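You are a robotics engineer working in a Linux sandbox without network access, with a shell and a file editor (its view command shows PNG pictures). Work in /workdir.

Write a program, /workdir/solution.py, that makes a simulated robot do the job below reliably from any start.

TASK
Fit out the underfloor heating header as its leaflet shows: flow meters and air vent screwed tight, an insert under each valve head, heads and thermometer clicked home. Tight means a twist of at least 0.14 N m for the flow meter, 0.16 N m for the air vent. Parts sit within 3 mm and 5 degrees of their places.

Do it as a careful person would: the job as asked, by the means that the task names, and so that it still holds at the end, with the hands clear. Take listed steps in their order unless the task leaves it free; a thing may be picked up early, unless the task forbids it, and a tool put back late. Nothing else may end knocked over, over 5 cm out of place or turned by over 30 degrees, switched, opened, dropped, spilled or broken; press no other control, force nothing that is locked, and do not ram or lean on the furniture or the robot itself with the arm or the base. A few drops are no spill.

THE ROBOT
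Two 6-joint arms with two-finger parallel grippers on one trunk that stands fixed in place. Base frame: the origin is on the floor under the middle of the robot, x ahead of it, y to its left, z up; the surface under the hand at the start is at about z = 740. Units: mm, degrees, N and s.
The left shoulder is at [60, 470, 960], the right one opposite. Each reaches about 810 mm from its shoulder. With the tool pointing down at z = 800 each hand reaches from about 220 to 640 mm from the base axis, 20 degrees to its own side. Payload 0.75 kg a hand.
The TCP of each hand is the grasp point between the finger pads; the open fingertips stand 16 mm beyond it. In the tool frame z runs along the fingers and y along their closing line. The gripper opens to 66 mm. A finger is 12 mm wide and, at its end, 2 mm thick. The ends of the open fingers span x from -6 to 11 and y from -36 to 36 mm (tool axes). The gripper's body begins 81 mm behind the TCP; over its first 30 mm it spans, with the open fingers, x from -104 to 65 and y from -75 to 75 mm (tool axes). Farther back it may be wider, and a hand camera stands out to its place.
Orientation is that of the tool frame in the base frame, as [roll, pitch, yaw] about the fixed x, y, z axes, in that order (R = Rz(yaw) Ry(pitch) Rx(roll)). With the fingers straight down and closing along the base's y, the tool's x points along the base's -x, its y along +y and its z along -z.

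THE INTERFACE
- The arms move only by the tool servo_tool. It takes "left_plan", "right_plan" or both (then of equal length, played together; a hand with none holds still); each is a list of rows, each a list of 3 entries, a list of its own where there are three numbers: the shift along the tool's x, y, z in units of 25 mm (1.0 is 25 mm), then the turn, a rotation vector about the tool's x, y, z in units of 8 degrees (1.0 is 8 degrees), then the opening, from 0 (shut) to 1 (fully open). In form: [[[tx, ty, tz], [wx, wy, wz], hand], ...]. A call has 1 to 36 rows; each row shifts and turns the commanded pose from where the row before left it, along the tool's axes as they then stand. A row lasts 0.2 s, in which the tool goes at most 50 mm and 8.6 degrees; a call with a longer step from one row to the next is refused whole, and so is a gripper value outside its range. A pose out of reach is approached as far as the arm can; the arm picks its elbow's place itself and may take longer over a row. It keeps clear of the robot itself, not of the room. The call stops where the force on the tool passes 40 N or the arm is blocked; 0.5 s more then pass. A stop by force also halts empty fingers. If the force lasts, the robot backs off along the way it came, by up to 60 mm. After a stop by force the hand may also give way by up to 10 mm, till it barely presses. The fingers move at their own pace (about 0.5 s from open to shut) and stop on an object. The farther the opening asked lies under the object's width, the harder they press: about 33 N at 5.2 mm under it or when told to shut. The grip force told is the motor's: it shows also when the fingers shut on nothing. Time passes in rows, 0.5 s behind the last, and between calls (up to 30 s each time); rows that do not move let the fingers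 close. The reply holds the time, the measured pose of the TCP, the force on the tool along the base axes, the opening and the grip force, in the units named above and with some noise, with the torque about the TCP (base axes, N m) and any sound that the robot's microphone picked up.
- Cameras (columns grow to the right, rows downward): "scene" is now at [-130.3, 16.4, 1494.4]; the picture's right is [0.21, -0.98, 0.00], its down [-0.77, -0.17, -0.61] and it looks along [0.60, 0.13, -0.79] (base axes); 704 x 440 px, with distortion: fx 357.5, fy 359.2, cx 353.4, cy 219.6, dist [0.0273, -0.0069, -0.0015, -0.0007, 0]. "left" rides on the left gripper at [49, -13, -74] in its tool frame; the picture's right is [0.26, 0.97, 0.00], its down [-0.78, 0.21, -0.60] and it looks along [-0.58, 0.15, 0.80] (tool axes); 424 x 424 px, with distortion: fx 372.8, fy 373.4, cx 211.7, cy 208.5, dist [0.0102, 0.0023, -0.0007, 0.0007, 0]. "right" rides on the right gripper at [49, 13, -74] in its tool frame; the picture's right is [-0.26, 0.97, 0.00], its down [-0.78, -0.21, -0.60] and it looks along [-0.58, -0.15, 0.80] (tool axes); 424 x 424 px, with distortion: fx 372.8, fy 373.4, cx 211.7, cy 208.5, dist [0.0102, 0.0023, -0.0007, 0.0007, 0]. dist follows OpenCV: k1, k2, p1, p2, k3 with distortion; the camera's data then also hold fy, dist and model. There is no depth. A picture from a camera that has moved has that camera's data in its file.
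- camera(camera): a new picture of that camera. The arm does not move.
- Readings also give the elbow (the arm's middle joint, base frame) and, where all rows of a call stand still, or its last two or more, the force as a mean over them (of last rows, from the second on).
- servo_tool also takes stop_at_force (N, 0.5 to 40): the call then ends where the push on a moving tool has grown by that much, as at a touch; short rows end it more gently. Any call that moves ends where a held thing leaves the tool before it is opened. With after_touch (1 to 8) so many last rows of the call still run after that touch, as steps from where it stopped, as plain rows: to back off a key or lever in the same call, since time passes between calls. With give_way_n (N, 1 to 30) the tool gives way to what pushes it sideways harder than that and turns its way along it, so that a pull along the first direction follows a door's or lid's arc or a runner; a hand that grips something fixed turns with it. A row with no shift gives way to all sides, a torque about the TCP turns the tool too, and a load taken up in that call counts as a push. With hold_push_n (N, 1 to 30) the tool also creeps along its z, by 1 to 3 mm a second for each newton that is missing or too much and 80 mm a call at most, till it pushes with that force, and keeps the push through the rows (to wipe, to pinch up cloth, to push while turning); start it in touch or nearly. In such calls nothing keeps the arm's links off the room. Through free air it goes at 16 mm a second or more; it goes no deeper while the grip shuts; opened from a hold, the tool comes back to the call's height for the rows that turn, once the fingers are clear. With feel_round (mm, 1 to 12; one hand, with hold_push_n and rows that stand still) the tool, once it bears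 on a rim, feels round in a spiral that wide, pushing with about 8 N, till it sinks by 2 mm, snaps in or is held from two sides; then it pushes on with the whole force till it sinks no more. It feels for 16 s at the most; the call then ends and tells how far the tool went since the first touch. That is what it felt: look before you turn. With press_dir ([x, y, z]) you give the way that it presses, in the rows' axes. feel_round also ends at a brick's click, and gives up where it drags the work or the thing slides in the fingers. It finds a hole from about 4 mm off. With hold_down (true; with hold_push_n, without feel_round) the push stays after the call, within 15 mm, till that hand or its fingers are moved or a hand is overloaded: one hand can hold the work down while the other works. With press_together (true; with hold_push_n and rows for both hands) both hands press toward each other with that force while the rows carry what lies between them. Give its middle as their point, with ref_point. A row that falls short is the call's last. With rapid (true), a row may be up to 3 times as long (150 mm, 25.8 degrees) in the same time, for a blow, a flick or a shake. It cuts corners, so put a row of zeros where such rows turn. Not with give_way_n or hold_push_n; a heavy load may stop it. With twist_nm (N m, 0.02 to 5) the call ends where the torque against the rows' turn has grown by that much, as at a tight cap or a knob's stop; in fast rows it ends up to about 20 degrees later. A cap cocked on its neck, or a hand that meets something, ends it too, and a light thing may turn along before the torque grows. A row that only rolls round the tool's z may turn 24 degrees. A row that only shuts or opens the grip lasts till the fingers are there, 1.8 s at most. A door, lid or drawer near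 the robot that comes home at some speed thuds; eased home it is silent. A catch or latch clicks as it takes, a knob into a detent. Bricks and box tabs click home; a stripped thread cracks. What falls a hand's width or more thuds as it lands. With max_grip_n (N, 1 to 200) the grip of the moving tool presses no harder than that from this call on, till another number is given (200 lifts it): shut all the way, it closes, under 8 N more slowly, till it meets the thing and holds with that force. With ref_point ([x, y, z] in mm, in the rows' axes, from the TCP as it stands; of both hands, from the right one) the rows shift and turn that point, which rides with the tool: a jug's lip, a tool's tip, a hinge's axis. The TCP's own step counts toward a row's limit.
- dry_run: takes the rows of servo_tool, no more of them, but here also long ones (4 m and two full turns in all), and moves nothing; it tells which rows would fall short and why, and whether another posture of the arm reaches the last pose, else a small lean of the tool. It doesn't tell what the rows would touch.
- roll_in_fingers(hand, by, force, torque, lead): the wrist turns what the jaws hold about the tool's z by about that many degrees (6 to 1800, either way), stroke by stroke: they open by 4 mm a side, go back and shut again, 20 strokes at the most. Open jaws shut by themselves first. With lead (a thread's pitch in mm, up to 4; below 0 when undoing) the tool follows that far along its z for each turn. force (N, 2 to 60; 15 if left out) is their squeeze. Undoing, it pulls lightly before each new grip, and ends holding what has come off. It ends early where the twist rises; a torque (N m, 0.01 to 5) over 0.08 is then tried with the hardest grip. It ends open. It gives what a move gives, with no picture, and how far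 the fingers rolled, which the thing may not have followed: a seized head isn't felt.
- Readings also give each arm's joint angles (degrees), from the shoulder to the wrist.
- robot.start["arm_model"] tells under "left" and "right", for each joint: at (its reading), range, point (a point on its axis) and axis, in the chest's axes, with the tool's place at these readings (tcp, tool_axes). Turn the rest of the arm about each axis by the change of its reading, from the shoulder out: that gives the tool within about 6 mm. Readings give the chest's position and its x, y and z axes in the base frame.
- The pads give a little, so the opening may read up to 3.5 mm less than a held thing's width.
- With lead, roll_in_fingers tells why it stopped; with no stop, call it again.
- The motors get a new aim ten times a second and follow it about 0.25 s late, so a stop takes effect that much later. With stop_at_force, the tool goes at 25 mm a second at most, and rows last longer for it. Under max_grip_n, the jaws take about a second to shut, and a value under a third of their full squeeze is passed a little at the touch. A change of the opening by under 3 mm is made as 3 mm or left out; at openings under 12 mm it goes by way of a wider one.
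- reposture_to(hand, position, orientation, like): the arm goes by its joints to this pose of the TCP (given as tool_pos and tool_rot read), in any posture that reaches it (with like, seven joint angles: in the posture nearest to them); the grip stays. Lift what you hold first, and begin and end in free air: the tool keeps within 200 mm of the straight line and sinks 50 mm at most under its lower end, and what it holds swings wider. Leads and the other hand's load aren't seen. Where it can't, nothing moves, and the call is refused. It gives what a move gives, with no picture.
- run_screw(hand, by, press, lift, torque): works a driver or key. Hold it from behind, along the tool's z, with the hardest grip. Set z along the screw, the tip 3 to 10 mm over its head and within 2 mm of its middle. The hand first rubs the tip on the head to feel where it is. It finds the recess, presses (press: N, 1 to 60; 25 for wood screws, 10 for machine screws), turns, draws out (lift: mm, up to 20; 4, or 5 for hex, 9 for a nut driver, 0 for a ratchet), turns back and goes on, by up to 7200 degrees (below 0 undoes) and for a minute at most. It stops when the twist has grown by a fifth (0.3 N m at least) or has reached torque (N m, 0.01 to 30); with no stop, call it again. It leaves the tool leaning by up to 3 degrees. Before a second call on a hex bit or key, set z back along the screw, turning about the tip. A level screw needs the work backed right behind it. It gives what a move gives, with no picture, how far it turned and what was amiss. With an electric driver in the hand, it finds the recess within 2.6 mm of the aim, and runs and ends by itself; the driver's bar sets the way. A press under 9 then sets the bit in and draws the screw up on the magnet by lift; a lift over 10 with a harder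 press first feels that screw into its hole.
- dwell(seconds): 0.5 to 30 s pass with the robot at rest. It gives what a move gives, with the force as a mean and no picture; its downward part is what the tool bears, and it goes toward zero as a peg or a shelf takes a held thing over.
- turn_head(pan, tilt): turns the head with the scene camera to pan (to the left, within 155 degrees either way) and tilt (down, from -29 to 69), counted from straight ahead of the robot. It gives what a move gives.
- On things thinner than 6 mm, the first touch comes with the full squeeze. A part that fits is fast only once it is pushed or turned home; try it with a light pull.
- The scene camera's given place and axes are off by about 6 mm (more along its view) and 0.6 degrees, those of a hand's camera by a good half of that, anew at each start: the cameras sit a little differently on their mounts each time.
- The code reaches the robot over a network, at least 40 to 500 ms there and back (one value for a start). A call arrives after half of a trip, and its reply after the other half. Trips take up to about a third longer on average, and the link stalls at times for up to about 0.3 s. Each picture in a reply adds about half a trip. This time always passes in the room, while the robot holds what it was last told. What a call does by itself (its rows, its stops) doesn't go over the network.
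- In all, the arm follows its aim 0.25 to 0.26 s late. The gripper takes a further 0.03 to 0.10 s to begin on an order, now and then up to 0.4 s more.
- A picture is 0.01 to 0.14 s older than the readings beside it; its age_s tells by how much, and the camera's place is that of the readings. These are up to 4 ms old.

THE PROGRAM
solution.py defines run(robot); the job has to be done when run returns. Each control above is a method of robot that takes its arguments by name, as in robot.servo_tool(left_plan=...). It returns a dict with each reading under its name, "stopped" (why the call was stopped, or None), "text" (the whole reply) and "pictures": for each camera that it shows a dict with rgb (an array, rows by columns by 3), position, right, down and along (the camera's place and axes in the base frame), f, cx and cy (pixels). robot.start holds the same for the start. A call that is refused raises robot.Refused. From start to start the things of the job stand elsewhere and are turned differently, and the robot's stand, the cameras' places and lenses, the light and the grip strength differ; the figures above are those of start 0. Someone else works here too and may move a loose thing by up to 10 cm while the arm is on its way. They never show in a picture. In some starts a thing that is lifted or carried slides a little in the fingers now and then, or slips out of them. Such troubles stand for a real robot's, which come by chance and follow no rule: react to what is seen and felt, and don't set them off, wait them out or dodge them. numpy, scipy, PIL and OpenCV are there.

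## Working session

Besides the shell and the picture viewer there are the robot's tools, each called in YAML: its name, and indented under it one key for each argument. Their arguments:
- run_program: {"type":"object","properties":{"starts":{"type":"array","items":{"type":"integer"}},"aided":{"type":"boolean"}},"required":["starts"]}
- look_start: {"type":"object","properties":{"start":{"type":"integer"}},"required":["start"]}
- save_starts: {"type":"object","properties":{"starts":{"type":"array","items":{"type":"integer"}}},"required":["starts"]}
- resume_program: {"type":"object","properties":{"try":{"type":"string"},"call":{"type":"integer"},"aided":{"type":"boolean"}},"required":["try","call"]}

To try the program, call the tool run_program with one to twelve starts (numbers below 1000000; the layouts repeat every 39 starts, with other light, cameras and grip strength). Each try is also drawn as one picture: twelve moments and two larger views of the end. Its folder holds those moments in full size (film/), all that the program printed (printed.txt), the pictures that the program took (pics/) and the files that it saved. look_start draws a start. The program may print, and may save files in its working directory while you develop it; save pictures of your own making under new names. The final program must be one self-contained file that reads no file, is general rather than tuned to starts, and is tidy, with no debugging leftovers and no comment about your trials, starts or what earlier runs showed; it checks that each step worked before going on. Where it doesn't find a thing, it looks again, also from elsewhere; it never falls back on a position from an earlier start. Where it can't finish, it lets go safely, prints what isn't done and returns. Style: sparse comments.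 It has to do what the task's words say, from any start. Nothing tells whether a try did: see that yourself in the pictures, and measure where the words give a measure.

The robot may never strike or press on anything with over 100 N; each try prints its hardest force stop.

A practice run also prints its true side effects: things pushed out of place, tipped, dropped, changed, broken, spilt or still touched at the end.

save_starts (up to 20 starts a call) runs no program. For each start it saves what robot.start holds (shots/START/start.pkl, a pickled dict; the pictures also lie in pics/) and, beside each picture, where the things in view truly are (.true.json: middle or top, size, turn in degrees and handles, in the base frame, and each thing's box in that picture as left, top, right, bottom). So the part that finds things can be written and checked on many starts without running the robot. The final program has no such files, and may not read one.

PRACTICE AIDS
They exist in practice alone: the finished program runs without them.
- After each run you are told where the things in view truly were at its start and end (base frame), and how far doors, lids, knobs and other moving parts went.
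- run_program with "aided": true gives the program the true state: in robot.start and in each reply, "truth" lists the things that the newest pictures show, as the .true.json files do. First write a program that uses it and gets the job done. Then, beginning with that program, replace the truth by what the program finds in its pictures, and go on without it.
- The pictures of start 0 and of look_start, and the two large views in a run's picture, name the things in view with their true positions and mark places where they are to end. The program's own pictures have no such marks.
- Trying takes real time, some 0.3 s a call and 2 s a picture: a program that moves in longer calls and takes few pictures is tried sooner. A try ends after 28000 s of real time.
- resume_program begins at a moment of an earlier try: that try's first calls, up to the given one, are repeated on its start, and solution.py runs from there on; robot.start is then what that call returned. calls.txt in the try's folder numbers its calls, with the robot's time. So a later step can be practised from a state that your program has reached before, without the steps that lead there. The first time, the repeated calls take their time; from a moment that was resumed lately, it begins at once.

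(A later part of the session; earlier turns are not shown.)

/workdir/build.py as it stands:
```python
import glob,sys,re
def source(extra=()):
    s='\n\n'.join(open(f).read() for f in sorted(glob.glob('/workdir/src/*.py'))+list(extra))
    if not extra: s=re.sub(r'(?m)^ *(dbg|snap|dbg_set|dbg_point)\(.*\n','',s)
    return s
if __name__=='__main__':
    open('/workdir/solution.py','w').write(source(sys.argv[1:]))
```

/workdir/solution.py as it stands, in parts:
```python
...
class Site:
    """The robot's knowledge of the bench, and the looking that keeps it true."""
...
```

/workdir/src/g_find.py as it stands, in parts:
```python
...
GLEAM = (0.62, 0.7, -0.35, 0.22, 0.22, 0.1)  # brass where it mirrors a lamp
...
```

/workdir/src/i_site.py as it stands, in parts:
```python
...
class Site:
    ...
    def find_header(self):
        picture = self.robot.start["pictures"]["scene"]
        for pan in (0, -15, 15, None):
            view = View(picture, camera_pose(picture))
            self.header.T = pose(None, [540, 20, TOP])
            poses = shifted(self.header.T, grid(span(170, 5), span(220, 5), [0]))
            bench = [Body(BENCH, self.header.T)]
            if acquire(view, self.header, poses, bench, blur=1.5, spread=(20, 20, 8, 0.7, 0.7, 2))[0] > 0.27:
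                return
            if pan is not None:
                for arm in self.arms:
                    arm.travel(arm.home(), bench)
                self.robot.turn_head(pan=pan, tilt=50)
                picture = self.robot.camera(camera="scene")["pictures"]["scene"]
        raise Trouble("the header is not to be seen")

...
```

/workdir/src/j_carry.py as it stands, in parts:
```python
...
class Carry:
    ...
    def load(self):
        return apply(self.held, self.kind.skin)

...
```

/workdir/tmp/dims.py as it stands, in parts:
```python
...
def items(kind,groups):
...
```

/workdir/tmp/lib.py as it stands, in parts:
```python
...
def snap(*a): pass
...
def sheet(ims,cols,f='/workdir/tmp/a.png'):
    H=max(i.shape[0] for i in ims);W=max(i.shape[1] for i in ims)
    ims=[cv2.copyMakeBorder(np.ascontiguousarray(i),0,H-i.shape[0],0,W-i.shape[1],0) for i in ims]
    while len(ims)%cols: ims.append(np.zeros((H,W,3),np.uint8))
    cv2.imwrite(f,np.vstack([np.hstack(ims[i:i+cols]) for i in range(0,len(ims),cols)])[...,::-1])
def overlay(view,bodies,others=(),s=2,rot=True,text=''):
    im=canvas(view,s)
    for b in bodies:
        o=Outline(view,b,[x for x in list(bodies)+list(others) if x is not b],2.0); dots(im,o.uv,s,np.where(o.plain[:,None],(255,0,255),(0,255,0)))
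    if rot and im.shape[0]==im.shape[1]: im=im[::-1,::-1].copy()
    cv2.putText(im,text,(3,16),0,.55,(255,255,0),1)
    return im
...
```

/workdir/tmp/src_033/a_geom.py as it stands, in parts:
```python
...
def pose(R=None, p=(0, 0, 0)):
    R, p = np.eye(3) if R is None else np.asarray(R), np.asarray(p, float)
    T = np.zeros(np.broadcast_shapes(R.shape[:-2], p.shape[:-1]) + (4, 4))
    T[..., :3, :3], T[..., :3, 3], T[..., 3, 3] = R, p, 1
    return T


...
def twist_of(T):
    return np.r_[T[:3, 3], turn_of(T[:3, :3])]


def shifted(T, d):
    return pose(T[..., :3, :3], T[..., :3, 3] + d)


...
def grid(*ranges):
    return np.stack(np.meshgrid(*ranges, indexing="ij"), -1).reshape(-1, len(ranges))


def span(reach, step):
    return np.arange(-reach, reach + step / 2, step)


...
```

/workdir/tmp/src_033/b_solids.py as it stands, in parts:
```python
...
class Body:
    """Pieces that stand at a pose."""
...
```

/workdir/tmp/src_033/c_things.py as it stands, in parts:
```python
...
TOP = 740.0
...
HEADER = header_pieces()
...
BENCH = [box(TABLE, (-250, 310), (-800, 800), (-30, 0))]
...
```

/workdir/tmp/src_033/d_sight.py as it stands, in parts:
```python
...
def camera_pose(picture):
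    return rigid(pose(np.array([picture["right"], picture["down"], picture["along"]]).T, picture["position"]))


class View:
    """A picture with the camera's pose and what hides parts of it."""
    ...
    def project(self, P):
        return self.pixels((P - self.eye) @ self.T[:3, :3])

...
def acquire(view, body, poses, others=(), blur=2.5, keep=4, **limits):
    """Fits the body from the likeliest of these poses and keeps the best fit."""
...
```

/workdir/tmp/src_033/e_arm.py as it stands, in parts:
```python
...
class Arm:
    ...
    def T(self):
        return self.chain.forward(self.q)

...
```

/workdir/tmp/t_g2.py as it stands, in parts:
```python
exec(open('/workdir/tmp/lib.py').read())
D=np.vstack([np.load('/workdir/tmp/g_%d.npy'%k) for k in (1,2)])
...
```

save_starts:
  starts: [900,901,902,903,904,905,906,907,908,909,910,911,912,913,914,915,916,917,918,919]

```text
shots/900: start.pkl, pics/000_scene.true.json, pics/000_right.true.json, pics/000_left.true.json
shots/901: start.pkl, pics/000_scene.true.json, pics/000_right.true.json, pics/000_left.true.json
shots/902: start.pkl, pics/000_scene.true.json, pics/000_right.true.json, pics/000_left.true.json
shots/903: start.pkl, pics/000_scene.true.json, pics/000_right.true.json, pics/000_left.true.json
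shots/904: start.pkl, pics/000_scene.true.json, pics/000_right.true.json, pics/000_left.true.json
shots/905: start.pkl, pics/000_scene.true.json, pics/000_right.true.json, pics/000_left.true.json
shots/906: start.pkl, pics/000_scene.true.json, pics/000_right.true.json, pics/000_left.true.json
shots/907: start.pkl, pics/000_scene.true.json, pics/000_right.true.json, pics/000_left.true.json
shots/908: start.pkl, pics/000_scene.true.json, pics/000_right.true.json, pics/000_left.true.json
shots/909: start.pkl, pics/000_scene.true.json, pics/000_right.true.json, pics/000_left.true.json
shots/910: start.pkl, pics/000_scene.true.json, pics/000_right.true.json, pics/000_left.true.json
shots/911: start.pkl, pics/000_scene.true.json, pics/000_right.true.json, pics/000_left.true.json
shots/912: start.pkl, pics/000_scene.true.json, pics/000_right.true.json, pics/000_left.true.json
shots/913: start.pkl, pics/000_scene.true.json, pics/000_right.true.json, pics/000_left.true.json
shots/914: start.pkl, pics/000_scene.true.json, pics/000_right.true.json, pics/000_left.true.json
shots/915: start.pkl, pics/000_scene.true.json, pics/000_right.true.json, pics/000_left.true.json
shots/916: start.pkl, pics/000_scene.true.json, pics/000_right.true.json, pics/000_left.true.json
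shots/917: start.pkl, pics/000_scene.true.json, pics/000_right.true.json, pics/000_left.true.json
shots/918: start.pkl, pics/000_scene.true.json, pics/000_right.true.json, pics/000_left.true.json
shots/919: start.pkl, pics/000_scene.true.json, pics/000_right.true.json, pics/000_left.true.json
```

save_starts:
  starts: [920,921,922,923,924,925,926,927,928,929,930,931,932,933,934,935,936,937,938,939]

```text
shots/920: start.pkl, pics/000_scene.true.json, pics/000_right.true.json, pics/000_left.true.json
shots/921: start.pkl, pics/000_scene.true.json, pics/000_right.true.json, pics/000_left.true.json
shots/922: start.pkl, pics/000_scene.true.json, pics/000_right.true.json, pics/000_left.true.json
shots/923: start.pkl, pics/000_scene.true.json, pics/000_right.true.json, pics/000_left.true.json
shots/924: start.pkl, pics/000_scene.true.json, pics/000_right.true.json, pics/000_left.true.json
shots/925: start.pkl, pics/000_scene.true.json, pics/000_right.true.json, pics/000_left.true.json
shots/926: start.pkl, pics/000_scene.true.json, pics/000_right.true.json, pics/000_left.true.json
shots/927: start.pkl, pics/000_scene.true.json, pics/000_right.true.json, pics/000_left.true.json
shots/928: start.pkl, pics/000_scene.true.json, pics/000_right.true.json, pics/000_left.true.json
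shots/929: start.pkl, pics/000_scene.true.json, pics/000_right.true.json, pics/000_left.true.json
shots/930: start.pkl, pics/000_scene.true.json, pics/000_right.true.json, pics/000_left.true.json
shots/931: start.pkl, pics/000_scene.true.json, pics/000_right.true.json, pics/000_left.true.json
shots/932: start.pkl, pics/000_scene.true.json, pics/000_right.true.json, pics/000_left.true.json
shots/933: start.pkl, pics/000_scene.true.json, pics/000_right.true.json, pics/000_left.true.json
shots/934: start.pkl, pics/000_scene.true.json, pics/000_right.true.json, pics/000_left.true.json
shots/935: start.pkl, pics/000_scene.true.json, pics/000_right.true.json, pics/000_left.true.json
shots/936: start.pkl, pics/000_scene.true.json, pics/000_right.true.json, pics/000_left.true.json
shots/937: start.pkl, pics/000_scene.true.json, pics/000_right.true.json, pics/000_left.true.json
shots/938: start.pkl, pics/000_scene.true.json, pics/000_right.true.json, pics/000_left.true.json
shots/939: start.pkl, pics/000_scene.true.json, pics/000_right.true.json, pics/000_left.true.json
```

```bash
cd /workdir && export OMP_NUM_THREADS=1 OPENBLAS_NUM_THREADS=1 && cat > tmp/t_h.py <<'E'
exec(open('/workdir/tmp/lib.py').read())
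out=[]
for s in sys.argv[1:]:
    st=pickle.load(open('/workdir/shots/%s/start.pkl'%s,'rb')); p=st['pictures']['scene']; view=View(p,camera_pose(p))
    h=Body(HEADER,pose(None,[540,20,TOP])); poses=shifted(h.T,grid(span(170,5),span(220,5),[0]))
    a=acquire(view,h,poses,[Body(BENCH,h.T)],blur=1.5,spread=(20,20,8,.7,.7,2))[0]
    x,y=h.T[:2,3]-[507,20]; out.append((round(float(a),2),s,round((x+25)%50-25),round((y+25)%50-25),round(h.T[2,3]-740)))
print(sorted(out)[:6],np.abs([o[2:] for o in out]).max(0))
E
(python3 tmp/t_h.py $(seq 900 919) & python3 tmp/t_h.py $(seq 920 939); wait)
python3 - <<'E'
import glob,re,collections,numpy as np
np.set_printoptions(precision=2,suppress=True,linewidth=200)
D=collections.defaultdict(list)
for f in sorted(glob.glob('/workdir/runs/03[012]*/log.txt')+glob.glob('/workdir/runs/028*/log.txt')):
    last={}
    for l in open(f):
        w=l.split()
        if len(w)>2 and w[1]=='==': key=tuple(w[2:])
        if len(w)>2 and w[1]=='rise': last[key]=(float(w[2]),f.split('/')[3],' '.join(w[3:]))
    for k,v in last.items(): D[k[1]].append(v)
for k,v in D.items():
    v.sort(); print(k,len(v),np.percentile([x[0] for x in v],[5,25,50,75,95])); [print('   ',x) for x in v[:5]]
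E
grep -A200 "== air vent" runs/028_start10/log.txt | grep -m1 -B200 "== valve" | grep "stands\|stroke\|rise" | cut -c1-110 | head -48
```

```text
[(0.29, '908', 1, 0, 3), (0.36, '916', -20, 6, 6), (0.38, '905', -1, 4, -2), (0.39, '907', -1, -6, -6), (0.39, '911', 0, -4, 0), (0.39, '912', 9, 7, 7)] [20 13  8]
[(0.31, '926', -15, 2, -6), (0.32, '925', 2, 5, 5), (0.34, '921', 1, 6, 3), (0.34, '934', -4, -5, -3), (0.38, '922', 2, -2, -2), (0.38, '931', -2, 2, -3)] [20 15  6]
meter 137 [0.2  0.27 0.32 0.39 0.52]
    (0.18, '031_start33', '[0.2 0.2 0.3 0.2 0.5 0.3 0.4]')
    (0.18, '031_start40', '[0.3 0.1 0.3 0.3 0.5 0.2]')
    (0.18, '031_start40', '[0.3 0.3 0.3 0.4 0.5]')
    (0.18, '032_start82', '[0.4 0.4 0.3 0.3 0.5]')
    (0.19, '028_start6', '[0.3 0.4 0.4 0.4 0.5 0.5]')
vent 46 [0.23 0.31 0.43 0.52 0.66]
    (0.04, '028_start10', '[0.8 0.7 0.8]')
    (0.15, '028_start29', '[0.4 0.3 0.3 0.3 0.4 0.3 0.4 0.5]')
    (0.23, '028_start12', '[0.3 0.3 0.3 0.3 0.5]')
    (0.23, '030_start20', '[0.3 0.3 0.3 0.2 0.4 0.5]')
    (0.23, '031_start34', '[0.2 0.3 0.2 0.3 0.4 0.5]')
557    stands 0.46 [0.0 0.0 4.0] tilt 0.62 spin 176.14
557   strokes right 84.00 slant 40.00 45.88
561    stands 0.46 [-0.1 0.2 4.6] tilt 0.42 spin 176.45
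567     stroke 30.60 83.53 0.25 [-12.1 -12.7 5.3] [-0.6 2.0 2.7] [-1.7 0.5 -2.7]
571     stroke 30.90 84.51 0.23 [-11.4 -13.5 2.0] [0.3 -1.0 -1.3] [0.2 0.2 1.1]
575     stroke 30.60 83.42 0.32 [-7.8 -9.9 1.7] [-0.4 1.9 0.5] [-1.7 0.5 -0.8]
578    stands 0.39 [-0.0 -0.1 3.7] tilt 0.05 spin 176.75
581     stroke 30.60 84.11 0.33 [-13.1 -15.9 2.2] [-1.4 -0.2 -1.7] [0.8 0.5 1.5]
585     stroke 30.60 83.11 0.35 [-5.3 -10.6 -0.3] [1.8 0.9 1.3] [-2.2 0.7 -1.5]
589     stroke 30.90 83.56 0.29 [-14.2 -13.7 4.7] [-0.2 -0.7 1.1] [-0.2 0.2 -1.0]
592    stands 0.36 [-0.0 -0.4 3.0] tilt 0.08 spin 177.05
595     stroke 30.90 83.54 0.27 [-14.1 -15.6 3.6] [-0.8 -2.1 -1.2] [1.4 0.6 1.3]
599     stroke 30.60 83.87 0.24 [-9.2 -13.8 0.7] [0.6 -0.3 0.3] [-0.7 0.7 -0.5]
603     stroke 30.60 84.01 0.23 [-9.5 -11.8 3.2] [-1.0 1.3 1.5] [-1.6 0.6 -1.8]
606    stands 0.40 [-0.1 -0.3 2.0] tilt 0.02 spin 177.32
609     stroke 30.90 83.36 0.26 [-11.4 -14.2 3.6] [-0.7 -0.1 -1.1] [0.1 0.7 1.2]
613     stroke 30.90 83.44 0.34 [-6.5 -10.9 1.6] [1.3 0.5 1.5] [-1.5 0.7 -1.3]
617     stroke 30.60 83.78 0.36 [-15.3 -15.9 3.9] [-0.3 -0.4 0.1] [-0.1 0.5 0.1]
620    stands 0.38 [-0.2 -0.1 1.1] tilt 0.03 spin 177.62
623     stroke 30.90 82.86 0.78 [-8.9 -14.5 0.6] [-0.4 -1.0 -1.6] [-0.7 0.5 1.9]
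627     stroke 30.90 82.53 0.80 [-8.8 -11.6 3.1] [0.6 1.3 1.3] [0.1 0.2 -1.3]
631     stroke 30.90 82.55 0.77 [-9.0 -12.8 2.3] [-0.3 -0.4 -0.2] [-0.1 0.3 -0.4]
634    stands 0.34 [-0.1 -0.3 1.0] tilt 0.09 spin 177.91
637     stroke 30.90 82.68 0.79 [-9.4 -13.6 3.4] [-0.2 0.0 0.5] [-1.4 0.5 -0.5]
641     stroke 30.90 82.60 0.70 [-8.6 -10.8 3.9] [0.6 -0.1 -0.4] [-0.2 0.4 0.1]
645     stroke 30.90 82.48 0.77 [-8.3 -12.0 1.3] [0.4 -0.5 -0.0] [-0.5 0.8 -0.1]
648    stands 0.33 [-0.1 -0.2 0.9] tilt 0.12 spin 178.20
651     stroke 30.90 82.81 0.75 [-8.4 -12.6 2.8] [-0.4 0.0 -0.1] [-1.2 0.7 -0.0]
655     stroke 30.90 83.16 0.78 [-9.7 -13.7 3.5] [0.2 -0.9 -0.6] [-1.7 0.5 0.0]
659     stroke 30.90 82.87 0.77 [-9.5 -13.4 2.8] [0.4 0.5 0.5] [-1.4 0.6 -0.5]
662    stands 0.34 [-0.2 -0.4 1.1] tilt 0.08 spin 178.47
665     stroke 30.90 82.89 0.79 [-7.4 -12.1 7.3] [-1.8 -0.0 -0.4] [-0.9 0.8 1.9]
670     stroke 30.90 82.14 0.88 [-7.9 -12.6 6.8] [1.1 0.1 1.2] [-1.5 0.9 1.0]
675     stroke 30.90 83.03 0.79 [-8.5 -12.2 7.6] [-0.8 0.1 -1.3] [-0.4 0.9 2.3]
679    stands 0.35 [-0.1 -0.3 1.0] tilt 0.14 spin 178.75
682     stroke 30.90 82.80 0.83 [-7.3 -11.4 6.4] [0.2 -0.1 0.7] [-0.9 0.7 1.7]
687     stroke 30.90 82.77 0.85 [-6.9 -12.0 7.4] [0.5 0.5 0.7] [-1.0 0.7 0.9]
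692     stroke 30.90 82.98 0.80 [-7.6 -10.5 6.3] [-0.2 0.3 0.4] [-0.8 0.7 1.8]
696    stands 0.35 [-0.1 -0.3 0.9] tilt 0.10 spin 179.06
699     stroke 30.90 83.43 0.75 [-10.0 -15.6 5.0] [0.2 -1.0 2.0] [-2.4 0.7 -0.9]
703     stroke 30.90 82.46 0.88 [-9.8 -14.5 2.6] [1.4 -0.2 -1.8] [-1.0 0.5 0.9]
707     stroke 30.90 83.17 0.81 [-10.4 -14.8 3.5] [-1.2 0.5 -0.3] [-1.8 0.7 0.1]
710    stands 0.35 [-0.1 -0.2 1.4] tilt 1.11 spin 179.32
713     stroke 30.90 83.12 0.82 [-7.6 -11.3 8.5] [0.5 1.0 2.3] [-1.3 0.3 0.7]
718     stroke 30.90 83.03 0.81 [-8.1 -10.7 7.4] [0.1 -0.6 -2.0] [2.5 0.2 3.4]
723     stroke 30.90 83.18 0.86 [-8.2 -11.2 6.4] [-1.1 -1.1 -0.8] [-1.1 0.2 2.0]
727    stands 0.36 [-0.1 -0.2 0.9] tilt 0.08 spin 179.62
730     stroke 30.90 83.42 0.73 [-11.3 -14.3 0.9] [-1.4 -0.9 -3.4] [-1.1 0.6 1.3]
```

```bash
cd /workdir && export OMP_NUM_THREADS=1 OPENBLAS_NUM_THREADS=1 && cat > tmp/t_h2.py <<'E'
exec(open('/workdir/tmp/lib.py').read())
ims=[]
for s in sys.argv[1:]:
    st=pickle.load(open('/workdir/shots/%s/start.pkl'%s,'rb')); p=st['pictures']['scene']; view=View(p,camera_pose(p))
    h=Body(HEADER,pose(None,[540,20,TOP])); poses=shifted(h.T,grid(span(170,5),span(220,5),[0]))
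    a=acquire(view,h,poses,[Body(BENCH,h.T)],blur=1.5,spread=(20,20,8,.7,.7,2))[0]
    print(s,round(a,2),twist_of(h.T))
    im=overlay(view,[h],(),2); c=(2*view.project(h.T[:3,3])).astype(int); ims.append(im[max(c[1]-130,0):c[1]+90,c[0]-170:c[0]+170])
sheet(ims,3)
E
python3 tmp/t_h2.py 908 916 926 925 921 934
```

```text
908 0.29 [508.23 -80.02 743.12  -0.04   0.02  -0.76]
916 0.36 [586.55 -24.46 746.03  -0.05   0.03   0.18]
926 0.31 [592.48 -27.71 734.18   0.11   0.14  -0.09]
925 0.32 [459.17 -75.32 744.77  -0.22   0.02   0.64]
921 0.34 [608.24 -73.63 742.53  -0.28   0.04   0.76]
934 0.34 [552.82 -34.97 737.33  -0.12   0.09   0.17]
```

View /workdir/tmp/a.png

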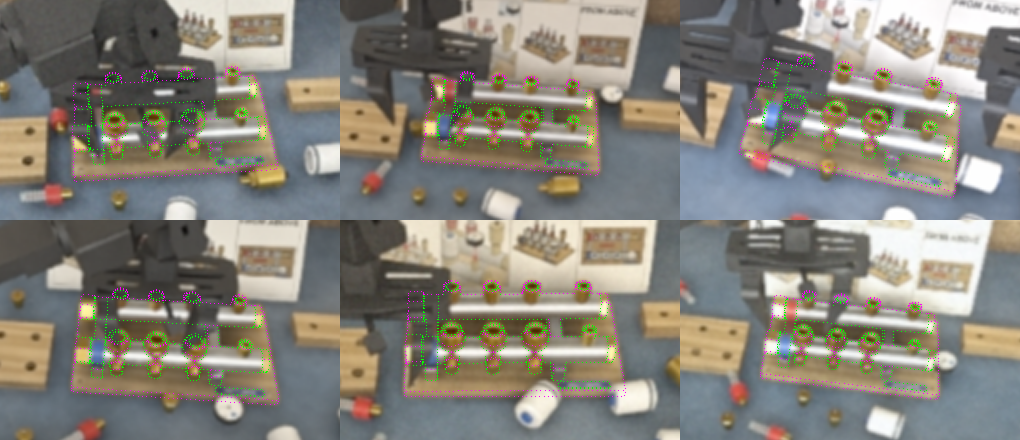

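```bash
cd /workdir && python3 build.py && cp solution.py tmp/final_035.py && grep -c "dbg\|snap(" solution.py; python3 -c "import ast;ast.parse(open('/workdir/solution.py').read())"
```

```text
0
```

run_program:
  starts: [323,325,326,327,328,329,330,331,332,333,335,336]

```text
start 323: the program ran to its end; ended at 2726 s after 1148 calls; force stops 4, the hardest at 40 N; side effects: none; picture: runs/037_start323/film.png
truly, at the start (base frame, mm): valve insert middle [371.0, 5.0, 758.0], turned -173.0 degrees; valve insert middle [321.0, 24.0, 758.0], turned 43.0 degrees; valve insert middle [593.0, 178.0, 758.0], turned -174.0 degrees; flow meter middle [541.0, 90.0, 753.0], turned 7.0 degrees; valve head middle [418.0, -444.0, 760.0], turned 9.0 degrees; flow meter middle [391.0, 106.0, 753.0], turned 92.0 degrees; valve head middle [329.0, -75.0, 760.0], turned -13.0 degrees; flow meter middle [318.0, 261.0, 753.0], turned 103.0 degrees; valve head middle [421.0, -301.0, 760.0], turned 93.0 degrees; air vent middle [397.0, -203.0, 756.0], turned 95.0 degrees; thermometer middle [464.0, -379.0, 755.0], turned 4.0 degrees; drilled block middle [477.0, 188.0, 750.0], turned -90.0 degrees; drilled block middle [557.0, -335.0, 751.0], turned -90.0 degrees; red tray middle [462.0, -630.0, 752.0], turned -90.0 degrees; leaflet middle [721.0, -80.0, 873.0], turned -90.0 degrees
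truly, at the end (base frame, mm): valve insert middle [466.0, -50.0, 822.0], turned 125.0 degrees; valve insert middle [465.0, -105.0, 822.0], turned 69.0 degrees; valve insert middle [465.0, 5.0, 822.0], turned 178.0 degrees; flow meter middle [549.0, 5.0, 844.0], turned 168.0 degrees; valve head middle [465.0, -50.0, 837.0], turned -92.0 degrees; flow meter middle [549.0, -50.0, 844.0], turned 112.0 degrees; valve head middle [465.0, -105.0, 837.0], turned -67.0 degrees; flow meter middle [549.0, -105.0, 844.0], turned 128.0 degrees; valve head middle [465.0, 5.0, 837.0], turned -174.0 degrees; air vent middle [549.0, -175.0, 844.0], turned 170.0 degrees; thermometer middle [465.0, -175.0, 821.0], turned -91.0 degrees; small flush button middle [402.0, 440.0, 752.0], turned -90.0 degrees; large flush button middle [477.0, 440.0, 752.0], turned -90.0 degrees; button bezel middle [397.0, 551.0, 746.0], turned -90.0 degrees; black bridge middle [482.0, 545.0, 748.0], turned -90.0 degrees; blue push rod middle [567.0, 446.0, 781.0], turned -90.0 degrees
truly, parts that move: element tester range dial turns from 0 (shut) to 150 (open) degrees: 0 at the start, 0 to 0 on the way, 0 at the end; bench vice screw bar turns from 0 (shut) to 200 (open) degrees: 0 at the start, 0 to 0 on the way, 0 at the end
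The header is fitted out.

start 325: the program ran to its end; ended at 2496 s after 1098 calls; force stops 1, the hardest at 40 N; side effects: none; picture: runs/037_start325/film.png
truly, at the start (base frame, mm): valve insert middle [384.0, 280.0, 758.0], turned 147.0 degrees; valve insert middle [489.0, 184.0, 758.0], turned -13.0 degrees; valve insert middle [343.0, 162.0, 758.0], turned 68.0 degrees; flow meter middle [381.0, 383.0, 753.0], turned -132.0 degrees; valve head middle [352.0, -176.0, 760.0], turned -134.0 degrees; flow meter middle [567.0, 266.0, 753.0], turned -103.0 degrees; valve head middle [375.0, -351.0, 760.0], turned 114.0 degrees; flow meter middle [593.0, 354.0, 753.0], turned 20.0 degrees; valve head middle [342.0, 69.0, 760.0], turned 42.0 degrees; air vent middle [357.0, -54.0, 756.0], turned 17.0 degrees; thermometer middle [638.0, -312.0, 755.0], turned 131.0 degrees; drilled block middle [477.0, 288.0, 750.0], turned -90.0 degrees; drilled block middle [557.0, -235.0, 751.0], turned -90.0 degrees; leaflet middle [721.0, 20.0, 873.0], turned -90.0 degrees
truly, at the end (base frame, mm): valve insert middle [465.0, 50.0, 822.0], turned 83.0 degrees; valve insert middle [465.0, 104.0, 822.0], turned 65.0 degrees; flow meter middle [549.0, -5.0, 844.0], turned 97.0 degrees; valve head middle [465.0, -5.0, 837.0], turned -103.0 degrees; flow meter middle [549.0, 50.0, 844.0], turned 160.0 degrees; valve head middle [465.0, 105.0, 837.0], turned -158.0 degrees; flow meter middle [549.0, 105.0, 844.0], turned -128.0 degrees; valve head middle [465.0, 50.0, 837.0], turned -146.0 degrees; air vent middle [549.0, -75.0, 844.0], turned -112.0 degrees; thermometer middle [465.0, -75.0, 821.0], turned -90.0 degrees; small flush button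 middle [402.0, 540.0, 752.0], turned -90.0 degrees; red tray middle [462.0, -530.0, 752.0], turned -90.0 degrees; drilled block middle [477.0, 288.0, 750.0], turned -90.0 degrees; large flush button middle [477.0, 540.0, 752.0], turned -90.0 degrees; button bezel middle [397.0, 651.0, 746.0], turned -90.0 degrees; drilled block middle [557.0, -235.0, 751.0], turned -90.0 degrees
truly, parts that move: element tester range dial turns from 0 (shut) to 150 (open) degrees: 0 at the start, 0 to 0 on the way, 0 at the end; bench vice screw bar turns from 0 (shut) to 200 (open) degrees: 0 at the start, 0 to 0 on the way, 0 at the end; bench vice jaw slides from 0 (shut) to 80 (open) mm: 0 at the start, 0 to 0 on the way, 0 at the end
The header is fitted out.

start 326: the program ran to its end; ended at 2883 s after 1091 calls; force stops 3, the hardest at 40 N; side effects: none; picture: runs/037_start326/film.png
truly, at the start (base frame, mm): valve insert middle [389.0, 222.0, 758.0], turned -155.0 degrees; valve insert middle [588.0, 262.0, 758.0], turned 180.0 degrees; valve insert middle [321.0, 34.0, 758.0], turned 52.0 degrees; flow meter middle [318.0, 187.0, 753.0], turned -54.0 degrees; valve head middle [642.0, -250.0, 760.0], turned -74.0 degrees; flow meter middle [407.0, 110.0, 756.0], turned 147.0 degrees; valve head middle [327.0, -105.0, 760.0], turned 135.0 degrees; flow meter middle [339.0, 315.0, 753.0], turned 122.0 degrees; valve head middle [666.0, -336.0, 760.0], turned 27.0 degrees; air vent middle [353.0, -244.0, 756.0], turned 72.0 degrees; thermometer middle [436.0, -177.0, 755.0], turned -161.0 degrees; drilled block middle [557.0, -235.0, 751.0], turned -90.0 degrees; drilled block middle [477.0, 288.0, 750.0], turned -90.0 degrees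; red tray middle [462.0, -530.0, 752.0], turned -90.0 degrees
truly, at the end (base frame, mm): valve insert middle [465.0, 104.0, 822.0], turned -89.0 degrees; valve insert middle [465.0, 50.0, 822.0], turned 135.0 degrees; flow meter middle [549.0, 50.0, 844.0], turned 118.0 degrees; valve head middle [465.0, -5.0, 837.0], turned -103.0 degrees; flow meter middle [549.0, 105.0, 844.0], turned 98.0 degrees; valve head middle [465.0, 105.0, 837.0], turned -104.0 degrees; flow meter middle [549.0, -5.0, 844.0], turned 110.0 degrees; valve head middle [465.0, 50.0, 837.0], turned -151.0 degrees; air vent middle [549.0, -75.0, 844.0], turned 146.0 degrees; thermometer middle [465.0, -75.0, 821.0], turned -90.0 degrees; small flush button middle [402.0, 540.0, 752.0], turned -90.0 degrees; drilled block middle [477.0, 288.0, 750.0], turned -90.0 degrees; red tray middle [462.0, -530.0, 752.0], turned -90.0 degrees; large flush button middle [477.0, 540.0, 752.0], turned -90.0 degrees; button bezel middle [397.0, 651.0, 746.0], turned -90.0 degrees; green push rod middle [567.0, 592.0, 781.0], turned -90.0 degrees
truly, parts that move: bench vice screw bar turns from 0 (shut) to 200 (open) degrees: 0 at the start, 0 to 0 on the way, 0 at the end
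The header is fitted out.

start 327: the program ran to its end; ended at 3112 s after 1375 calls; force stops 23, the hardest at 40 N; side effects: none; picture: runs/037_start327/film.png
truly, at the start (base frame, mm): valve insert middle [710.0, 271.0, 758.0], turned 146.0 degrees; valve insert middle [599.0, 134.0, 758.0], turned -102.0 degrees; valve insert middle [487.0, 58.0, 758.0], turned -162.0 degrees; flow meter middle [468.0, 259.0, 753.0], turned 160.0 degrees; valve head middle [434.0, -241.0, 760.0], turned -116.0 degrees; flow meter middle [422.0, 126.0, 753.0], turned 68.0 degrees; valve head middle [450.0, -64.0, 760.0], turned 26.0 degrees; flow meter middle [497.0, 178.0, 753.0], turned -71.0 degrees; valve head middle [434.0, -383.0, 760.0], turned -148.0 degrees; air vent middle [563.0, -379.0, 756.0], turned -45.0 degrees; thermometer middle [412.0, -140.0, 755.0], turned -48.0 degrees; drilled block middle [577.0, 238.0, 750.0], turned -90.0 degrees; drilled block middle [657.0, -285.0, 751.0], turned -90.0 degrees
truly, at the end (base frame, mm): valve insert middle [565.0, 54.0, 822.0], turned 134.0 degrees; valve insert middle [565.0, -1.0, 822.0], turned -78.0 degrees; flow meter middle [649.0, 0.0, 844.0], turned -172.0 degrees; valve head middle [565.0, -55.0, 837.0], turned -122.0 degrees; flow meter middle [649.0, 55.0, 844.0], turned 136.0 degrees; valve head middle [565.0, 0.0, 837.0], turned -141.0 degrees; flow meter middle [649.0, -55.0, 844.0], turned 170.0 degrees; valve head middle [565.0, 55.0, 837.0], turned -133.0 degrees; air vent middle [649.0, -125.0, 844.0], turned -120.0 degrees; thermometer middle [565.0, -125.0, 821.0], turned -90.0 degrees; small flush button middle [502.0, 490.0, 752.0], turned -90.0 degrees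; button bezel middle [497.0, 601.0, 746.0], turned -90.0 degrees; large flush button middle [577.0, 490.0, 752.0], turned -90.0 degrees; red tray middle [562.0, -580.0, 752.0], turned -90.0 degrees; drilled block middle [577.0, 238.0, 750.0], turned -90.0 degrees; black bridge middle [582.0, 595.0, 748.0], turned -90.0 degrees
truly, parts that move: element tester range dial turns from 0 (shut) to 150 (open) degrees: 0 at the start, 0 to 0 on the way, 0 at the end; bench vice screw bar turns from 0 (shut) to 200 (open) degrees: 0 at the start, 0 to 0 on the way, 0 at the end; bench vice jaw slides from 0 (shut) to 80 (open) mm: 0 at the start, 0 to 0 on the way, 0 at the end
The header is fitted out.

start 328: the program ran to its end; ended at 2509 s after 1032 calls; force stops 2, the hardest at 40 N; side effects: none; picture: runs/037_start328/film.png
truly, at the start (base frame, mm): valve insert middle [646.0, 313.0, 758.0], turned 20.0 degrees; valve insert middle [349.0, 143.0, 758.0], turned -14.0 degrees; valve insert middle [386.0, 290.0, 758.0], turned 40.0 degrees; flow meter middle [566.0, 224.0, 753.0], turned -133.0 degrees; valve head middle [456.0, -303.0, 760.0], turned 131.0 degrees; flow meter middle [376.0, 393.0, 753.0], turned 111.0 degrees; valve head middle [365.0, -169.0, 760.0], turned -18.0 degrees; flow meter middle [336.0, 208.0, 753.0], turned 124.0 degrees; valve head middle [390.0, 77.0, 760.0], turned -45.0 degrees; air vent middle [329.0, -20.0, 756.0], turned -43.0 degrees; thermometer middle [657.0, -243.0, 755.0], turned 39.0 degrees; drilled block middle [477.0, 288.0, 750.0], turned -90.0 degrees; leaflet middle [721.0, 20.0, 873.0], turned -90.0 degrees; drilled block middle [557.0, -235.0, 751.0], turned -90.0 degrees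; small flush button middle [402.0, 540.0, 752.0], turned -90.0 degrees; large flush button middle [477.0, 540.0, 752.0], turned -90.0 degrees
truly, at the end (base frame, mm): flow meter middle [549.0, 105.0, 844.0], turned 116.0 degrees; valve head middle [465.0, 105.0, 837.0], turned -132.0 degrees; flow meter middle [549.0, -5.0, 844.0], turned 120.0 degrees; valve head middle [465.0, 50.0, 837.0], turned -178.0 degrees; flow meter middle [549.0, 50.0, 844.0], turned 169.0 degrees; valve head middle [465.0, -5.0, 837.0], turned -160.0 degrees; air vent middle [549.0, -75.0, 844.0], turned 149.0 degrees; thermometer middle [465.0, -75.0, 821.0], turned -89.0 degrees; small flush button middle [402.0, 540.0, 752.0], turned -90.0 degrees; drilled block middle [477.0, 288.0, 750.0], turned -90.0 degrees; red tray middle [462.0, -530.0, 752.0], turned -90.0 degrees; large flush button middle [477.0, 540.0, 752.0], turned -90.0 degrees; button bezel middle [397.0, 651.0, 746.0], turned -90.0 degrees; black bridge middle [482.0, 645.0, 748.0], turned -90.0 degrees; drilled block middle [557.0, -235.0, 751.0], turned -90.0 degrees; bridge leg middle [567.0, 638.0, 808.0], turned -90.0 degrees
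truly, parts that move: press tool jaw turns from 0 (shut) to 85 (open) degrees: -0 at the start, -0 to -0 on the way, -0 at the end
The header is fitted out.

start 329: the program ran to its end; ended at 2510 s after 1167 calls; force stops 2, the hardest at 40 N; side effects: none; picture: runs/037_start329/film.png
truly, at the start (base frame, mm): valve insert middle [308.0, 112.0, 758.0], turned 98.0 degrees; valve insert middle [377.0, 224.0, 758.0], turned -176.0 degrees; valve insert middle [570.0, 240.0, 758.0], turned 4.0 degrees; flow meter middle [421.0, 420.0, 753.0], turned -177.0 degrees; valve head middle [380.0, -246.0, 760.0], turned -179.0 degrees; flow meter middle [681.0, 288.0, 753.0], turned 93.0 degrees; valve head middle [663.0, -280.0, 760.0], turned 120.0 degrees; flow meter middle [630.0, 322.0, 753.0], turned 93.0 degrees; valve head middle [345.0, -350.0, 760.0], turned -65.0 degrees; air vent middle [339.0, -2.0, 756.0], turned 166.0 degrees; thermometer middle [356.0, -159.0, 755.0], turned 18.0 degrees; drilled block middle [557.0, -235.0, 751.0], turned -90.0 degrees; red tray middle [462.0, -530.0, 752.0], turned -90.0 degrees; drilled block middle [477.0, 288.0, 750.0], turned -90.0 degrees; leaflet middle [721.0, 20.0, 873.0], turned -90.0 degrees
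truly, at the end (base frame, mm): valve insert middle [465.0, 104.0, 822.0], turned -5.0 degrees; flow meter middle [549.0, -5.0, 844.0], turned 116.0 degrees; valve head middle [465.0, 50.0, 837.0], turned -105.0 degrees; flow meter middle [549.0, 105.0, 844.0], turned 133.0 degrees; valve head middle [465.0, -5.0, 837.0], turned -139.0 degrees; flow meter middle [549.0, 50.0, 844.0], turned 171.0 degrees; valve head middle [465.0, 105.0, 837.0], turned -137.0 degrees; air vent middle [549.0, -75.0, 844.0], turned -143.0 degrees; thermometer middle [465.0, -75.0, 821.0], turned -93.0 degrees; small flush button middle [402.0, 540.0, 752.0], turned -90.0 degrees; drilled block middle [477.0, 288.0, 750.0], turned -90.0 degrees; red tray middle [462.0, -530.0, 752.0], turned -90.0 degrees; large flush button middle [477.0, 540.0, 752.0], turned -90.0 degrees; button bezel middle [397.0, 651.0, 746.0], turned -90.0 degrees; blue push rod middle [567.0, 546.0, 781.0], turned -90.0 degrees; green push rod middle [567.0, 592.0, 781.0], turned -90.0 degrees
truly, parts that move: bench vice screw bar turns from 0 (shut) to 200 (open) degrees: 0 at the start, 0 to 0 on the way, 0 at the end; bench vice jaw slides from 0 (shut) to 80 (open) mm: 0 at the start, 0 to 0 on the way, 0 at the end
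valve insert 1: the valve insert does not go home
valve insert 1: the valve insert is not seen in its port
The header is fitted out.

start 330: the program ran to its end; ended at 2379 s after 1077 calls; force stops 2, the hardest at 40 N; side effects: none; picture: runs/037_start330/film.png
truly, at the start (base frame, mm): valve insert middle [301.0, 92.0, 758.0], turned -72.0 degrees; valve insert middle [327.0, 193.0, 758.0], turned 19.0 degrees; valve insert middle [667.0, 287.0, 758.0], turned 134.0 degrees; flow meter middle [636.0, 372.0, 753.0], turned 112.0 degrees; valve head middle [478.0, -258.0, 760.0], turned -138.0 degrees; flow meter middle [411.0, 398.0, 753.0], turned -167.0 degrees; valve head middle [376.0, -167.0, 760.0], turned -125.0 degrees; flow meter middle [390.0, 89.0, 753.0], turned -73.0 degrees; valve head middle [645.0, -318.0, 760.0], turned 42.0 degrees; air vent middle [352.0, -62.0, 756.0], turned -159.0 degrees; thermometer middle [367.0, -292.0, 755.0], turned 56.0 degrees; drilled block middle [557.0, -235.0, 751.0], turned -90.0 degrees; red tray middle [462.0, -530.0, 752.0], turned -90.0 degrees; drilled block middle [477.0, 288.0, 750.0], turned -90.0 degrees
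truly, at the end (base frame, mm): valve insert middle [465.0, -5.0, 822.0], turned 42.0 degrees; valve insert middle [465.0, 50.0, 822.0], turned 138.0 degrees; valve insert middle [465.0, 105.0, 822.0], turned 97.0 degrees; flow meter middle [549.0, 50.0, 844.0], turned 119.0 degrees; valve head middle [465.0, 50.0, 837.0], turned -166.0 degrees; flow meter middle [549.0, -5.0, 844.0], turned 158.0 degrees; valve head middle [465.0, -5.0, 837.0], turned -103.0 degrees; flow meter middle [549.0, 105.0, 844.0], turned 168.0 degrees; valve head middle [465.0, 105.0, 837.0], turned -128.0 degrees; air vent middle [549.0, -75.0, 844.0], turned -142.0 degrees; thermometer middle [465.0, -75.0, 821.0], turned -91.0 degrees; small flush button middle [402.0, 540.0, 752.0], turned -90.0 degrees; red tray middle [462.0, -530.0, 752.0], turned -90.0 degrees; drilled block middle [477.0, 288.0, 750.0], turned -90.0 degrees; large flush button middle [477.0, 540.0, 752.0], turned -90.0 degrees; button bezel middle [397.0, 651.0, 746.0], turned -90.0 degrees
truly, parts that move: element tester range dial turns from 0 (shut) to 150 (open) degrees: 0 at the start, 0 to 0 on the way, 0 at the end; bench vice screw bar turns from 0 (shut) to 200 (open) degrees: 0 at the start, 0 to 0 on the way, 0 at the end
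thermometer 1: the thermometer is turned out of true
The header is fitted out.

start 331: the program ran to its end; ended at 2401 s after 1115 calls; force stops 4, the hardest at 40 N; side effects: none; picture: runs/037_start331/film.png
truly, at the start (base frame, mm): valve insert middle [392.0, 45.0, 758.0], turned -142.0 degrees; valve insert middle [387.0, 111.0, 758.0], turned -71.0 degrees; valve insert middle [529.0, 134.0, 758.0], turned -47.0 degrees; flow meter middle [420.0, 186.0, 753.0], turned -25.0 degrees; valve head middle [462.0, -347.0, 760.0], turned -79.0 degrees; flow meter middle [617.0, 354.0, 753.0], turned -127.0 degrees; valve head middle [690.0, -329.0, 760.0], turned -107.0 degrees; flow meter middle [633.0, 235.0, 753.0], turned 75.0 degrees; valve head middle [380.0, -24.0, 760.0], turned 69.0 degrees; air vent middle [430.0, -114.0, 756.0], turned 99.0 degrees; thermometer middle [635.0, -202.0, 755.0], turned 28.0 degrees; drilled block middle [527.0, 238.0, 750.0], turned -90.0 degrees; drilled block middle [607.0, -285.0, 751.0], turned -90.0 degrees
truly, at the end (base frame, mm): valve insert middle [515.0, 0.0, 822.0], turned -122.0 degrees; valve insert middle [515.0, 54.0, 822.0], turned -2.0 degrees; flow meter middle [599.0, 0.0, 844.0], turned 124.0 degrees; valve head middle [515.0, 55.0, 837.0], turned -134.0 degrees; flow meter middle [599.0, -55.0, 844.0], turned -53.0 degrees; valve head middle [515.0, -55.0, 837.0], turned -79.0 degrees; flow meter middle [599.0, 55.0, 844.0], turned 124.0 degrees; valve head middle [515.0, 0.0, 837.0], turned -161.0 degrees; air vent middle [599.0, -125.0, 844.0], turned 173.0 degrees; thermometer middle [515.0, -125.0, 821.0], turned -90.0 degrees; small flush button middle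 [452.0, 490.0, 752.0], turned -90.0 degrees; large flush button middle [527.0, 490.0, 752.0], turned -90.0 degrees; button bezel middle [447.0, 601.0, 746.0], turned -90.0 degrees; drilled block middle [527.0, 238.0, 750.0], turned -90.0 degrees; red tray middle [512.0, -580.0, 752.0], turned -90.0 degrees; blue push rod middle [617.0, 496.0, 781.0], turned -90.0 degrees
truly, parts that move: bench vice screw bar turns from 0 (shut) to 200 (open) degrees: 0 at the start, 0 to 0 on the way, 0 at the end; bench vice jaw slides from 0 (shut) to 80 (open) mm: 0 at the start, 0 to 0 on the way, 0 at the end; press tool jaw turns from 0 (shut) to 85 (open) degrees: -0 at the start, -0 to -0 on the way, -0 at the end
The header is fitted out.

start 332: the program ran to its end; ended at 2720 s after 1238 calls; force stops 5, the hardest at 40 N; side effects: none; picture: runs/037_start332/film.png
truly, at the start (base frame, mm): valve insert middle [492.0, 405.0, 758.0], turned 30.0 degrees; valve insert middle [606.0, 261.0, 758.0], turned -17.0 degrees; valve insert middle [365.0, 196.0, 758.0], turned 39.0 degrees; flow meter middle [508.0, 188.0, 753.0], turned -104.0 degrees; valve head middle [394.0, 114.0, 760.0], turned -68.0 degrees; flow meter middle [444.0, -8.0, 753.0], turned -50.0 degrees; valve head middle [652.0, -374.0, 760.0], turned 132.0 degrees; flow meter middle [699.0, 325.0, 753.0], turned -58.0 degrees; valve head middle [520.0, -223.0, 760.0], turned -148.0 degrees; air vent middle [399.0, -180.0, 756.0], turned -126.0 degrees; thermometer middle [441.0, -300.0, 755.0], turned 28.0 degrees; drilled block middle [527.0, 288.0, 750.0], turned -90.0 degrees; drilled block middle [607.0, -235.0, 751.0], turned -90.0 degrees
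truly, at the end (base frame, mm): valve insert middle [515.0, 49.0, 822.0], turned -37.0 degrees; flow meter middle [599.0, 105.0, 844.0], turned 103.0 degrees; valve head middle [515.0, 105.0, 837.0], turned -175.0 degrees; flow meter middle [599.0, -5.0, 844.0], turned 116.0 degrees; valve head middle [515.0, -5.0, 837.0], turned -113.0 degrees; flow meter middle [599.0, 50.0, 844.0], turned 134.0 degrees; valve head middle [515.0, 50.0, 837.0], turned -177.0 degrees; air vent middle [599.0, -75.0, 844.0], turned -174.0 degrees; thermometer middle [515.0, -75.0, 821.0], turned -90.0 degrees; small flush button middle [452.0, 540.0, 752.0], turned -90.0 degrees; drilled block middle [527.0, 289.0, 750.0], turned -90.0 degrees; red tray middle [512.0, -530.0, 752.0], turned -90.0 degrees; large flush button middle [527.0, 540.0, 752.0], turned -90.0 degrees; button bezel middle [447.0, 651.0, 746.0], turned -90.0 degrees; blue push rod middle [617.0, 546.0, 781.0], turned -90.0 degrees; black bridge middle [532.0, 645.0, 748.0], turned -90.0 degrees
truly, parts that move: bench vice screw bar turns from 0 (shut) to 200 (open) degrees: 0 at the start, 0 to 0 on the way, 0 at the end; bench vice jaw slides from 0 (shut) to 80 (open) mm: 0 at the start, 0 to 0 on the way, 0 at the end; press tool jaw turns from 0 (shut) to 85 (open) degrees: -0 at the start, -0 to -0 on the way, -0 at the end
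The header is fitted out.

start 333: the program ran to its end; ended at 2420 s after 1101 calls; force stops 1, the hardest at 40 N; side effects: none; picture: runs/037_start333/film.png
truly, at the start (base frame, mm): valve insert middle [391.0, 285.0, 758.0], turned -63.0 degrees; valve insert middle [377.0, 217.0, 758.0], turned 90.0 degrees; valve insert middle [329.0, 428.0, 758.0], turned -153.0 degrees; flow meter middle [491.0, 478.0, 753.0], turned -147.0 degrees; valve head middle [427.0, -157.0, 760.0], turned -140.0 degrees; flow meter middle [586.0, 366.0, 753.0], turned -89.0 degrees; valve head middle [470.0, -268.0, 760.0], turned 175.0 degrees; flow meter middle [490.0, 238.0, 753.0], turned 71.0 degrees; valve head middle [366.0, -56.0, 760.0], turned -96.0 degrees; air vent middle [646.0, -349.0, 756.0], turned 41.0 degrees; thermometer middle [329.0, -250.0, 755.0], turned 110.0 degrees; drilled block middle [557.0, -185.0, 751.0], turned -90.0 degrees; drilled block middle [477.0, 338.0, 750.0], turned -90.0 degrees; leaflet middle [721.0, 70.0, 873.0], turned -90.0 degrees
truly, at the end (base frame, mm): valve insert middle [465.0, 45.0, 822.0], turned 49.0 degrees; flow meter middle [549.0, 45.0, 844.0], turned 93.0 degrees; valve head middle [465.0, 45.0, 837.0], turned -109.0 degrees; flow meter middle [549.0, 100.0, 844.0], turned 119.0 degrees; valve head middle [465.0, 100.0, 837.0], turned -104.0 degrees; flow meter middle [549.0, 155.0, 844.0], turned 53.0 degrees; valve head middle [465.0, 155.0, 837.0], turned 101.0 degrees; air vent middle [549.0, -25.0, 844.0], turned -117.0 degrees; thermometer middle [465.0, -25.0, 821.0], turned -91.0 degrees; drilled block middle [477.0, 338.0, 750.0], turned -90.0 degrees; red tray middle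 [462.0, -480.0, 752.0], turned -90.0 degrees; small flush button middle [402.0, 590.0, 752.0], turned -90.0 degrees; large flush button middle [477.0, 590.0, 752.0], turned -90.0 degrees; button bezel middle [397.0, 701.0, 746.0], turned -90.0 degrees; drilled block middle [557.0, -185.0, 751.0], turned -90.0 degrees; green push rod middle [567.0, 642.0, 781.0], turned -90.0 degrees
truly, parts that move: element tester range dial turns from 0 (shut) to 150 (open) degrees: 0 at the start, 0 to 0 on the way, 0 at the end; press tool jaw turns from 0 (shut) to 85 (open) degrees: -0 at the start, -0 to -0 on the way, -0 at the end
The header is fitted out.

start 335: the program ran to its end; ended at 2427 s after 1090 calls; force stops 0; side effects: none; picture: runs/037_start335/film.png
truly, at the start (base frame, mm): valve insert middle [317.0, 156.0, 758.0], turned -178.0 degrees; valve insert middle [294.0, 76.0, 758.0], turned 120.0 degrees; valve insert middle [303.0, 224.0, 758.0], turned -118.0 degrees; flow meter middle [342.0, 401.0, 753.0], turned -145.0 degrees; valve head middle [636.0, -249.0, 760.0], turned 111.0 degrees; flow meter middle [642.0, 319.0, 753.0], turned 5.0 degrees; valve head middle [293.0, -327.0, 760.0], turned 39.0 degrees; flow meter middle [475.0, 432.0, 753.0], turned 75.0 degrees; valve head middle [317.0, -29.0, 760.0], turned 90.0 degrees; air vent middle [536.0, -353.0, 756.0], turned -47.0 degrees; thermometer middle [335.0, -160.0, 755.0], turned -144.0 degrees; drilled block middle [507.0, -185.0, 751.0], turned -90.0 degrees; drilled block middle [427.0, 338.0, 750.0], turned -90.0 degrees; leaflet middle [671.0, 70.0, 873.0], turned -90.0 degrees; red tray middle [412.0, -480.0, 752.0], turned -90.0 degrees
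truly, at the end (base frame, mm): valve insert middle [415.0, 100.0, 822.0], turned -94.0 degrees; valve insert middle [415.0, 155.0, 822.0], turned 128.0 degrees; valve insert middle [415.0, 45.0, 822.0], turned -9.0 degrees; flow meter middle [499.0, 45.0, 844.0], turned 92.0 degrees; valve head middle [415.0, 100.0, 837.0], turned -179.0 degrees; flow meter middle [499.0, 155.0, 844.0], turned 108.0 degrees; valve head middle [415.0, 45.0, 838.0], turned -163.0 degrees; flow meter middle [499.0, 100.0, 844.0], turned 127.0 degrees; valve head middle [415.0, 155.0, 837.0], turned -100.0 degrees; air vent middle [499.0, -25.0, 844.0], turned -113.0 degrees; thermometer middle [415.0, -25.0, 821.0], turned -91.0 degrees; drilled block middle [427.0, 337.0, 750.0], turned -90.0 degrees; red tray middle [412.0, -480.0, 752.0], turned -90.0 degrees; small flush button middle [352.0, 590.0, 752.0], turned -90.0 degrees; large flush button middle [427.0, 590.0, 752.0], turned -90.0 degrees; blue push rod middle [517.0, 596.0, 781.0], turned -90.0 degrees
truly, parts that move: bench vice jaw slides from 0 (shut) to 80 (open) mm: 0 at the start, 0 to 0 on the way, 0 at the end
The header is fitted out.

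start 336: the program ran to its end; ended at 3161 s after 1395 calls; force stops 11, the hardest at 40 N; side effects: none; picture: runs/037_start336/film.png
truly, at the start (base frame, mm): valve insert middle [411.0, 171.0, 758.0], turned -174.0 degrees; valve insert middle [472.0, 218.0, 758.0], turned 114.0 degrees; valve insert middle [401.0, -17.0, 758.0], turned 91.0 degrees; flow meter middle [494.0, 133.0, 753.0], turned 76.0 degrees; valve head middle [504.0, -232.0, 760.0], turned -81.0 degrees; flow meter middle [413.0, 110.0, 753.0], turned -25.0 degrees; valve head middle [489.0, -107.0, 760.0], turned -126.0 degrees; flow meter middle [703.0, 303.0, 753.0], turned -95.0 degrees; valve head middle [423.0, -280.0, 760.0], turned -91.0 degrees; air vent middle [543.0, -314.0, 756.0], turned -148.0 degrees; thermometer middle [566.0, -396.0, 755.0], turned -58.0 degrees; drilled block middle [577.0, 188.0, 750.0], turned -90.0 degrees
truly, at the end (base frame, mm): valve insert middle [565.0, -105.0, 822.0], turned -66.0 degrees; valve insert middle [565.0, 5.0, 822.0], turned 127.0 degrees; valve insert middle [565.0, -50.0, 822.0], turned 76.0 degrees; flow meter middle [649.0, 5.0, 844.0], turned 165.0 degrees; valve head middle [565.0, -105.0, 837.0], turned -104.0 degrees; flow meter middle [649.0, -50.0, 844.0], turned -115.0 degrees; valve head middle [565.0, -50.0, 837.0], turned -164.0 degrees; flow meter middle [649.0, -105.0, 844.0], turned 172.0 degrees; valve head middle [565.0, 5.0, 837.0], turned -160.0 degrees; air vent middle [649.0, -175.0, 844.0], turned -169.0 degrees; thermometer middle [565.0, -175.0, 821.0], turned -91.0 degrees; small flush button middle [502.0, 440.0, 752.0], turned -90.0 degrees; button bezel middle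 [497.0, 551.0, 746.0], turned -90.0 degrees; large flush button middle [577.0, 440.0, 752.0], turned -90.0 degrees; black bridge middle [582.0, 545.0, 748.0], turned -90.0 degrees; blue push rod middle [667.0, 446.0, 781.0], turned -90.0 degrees
The header is fitted out.
```

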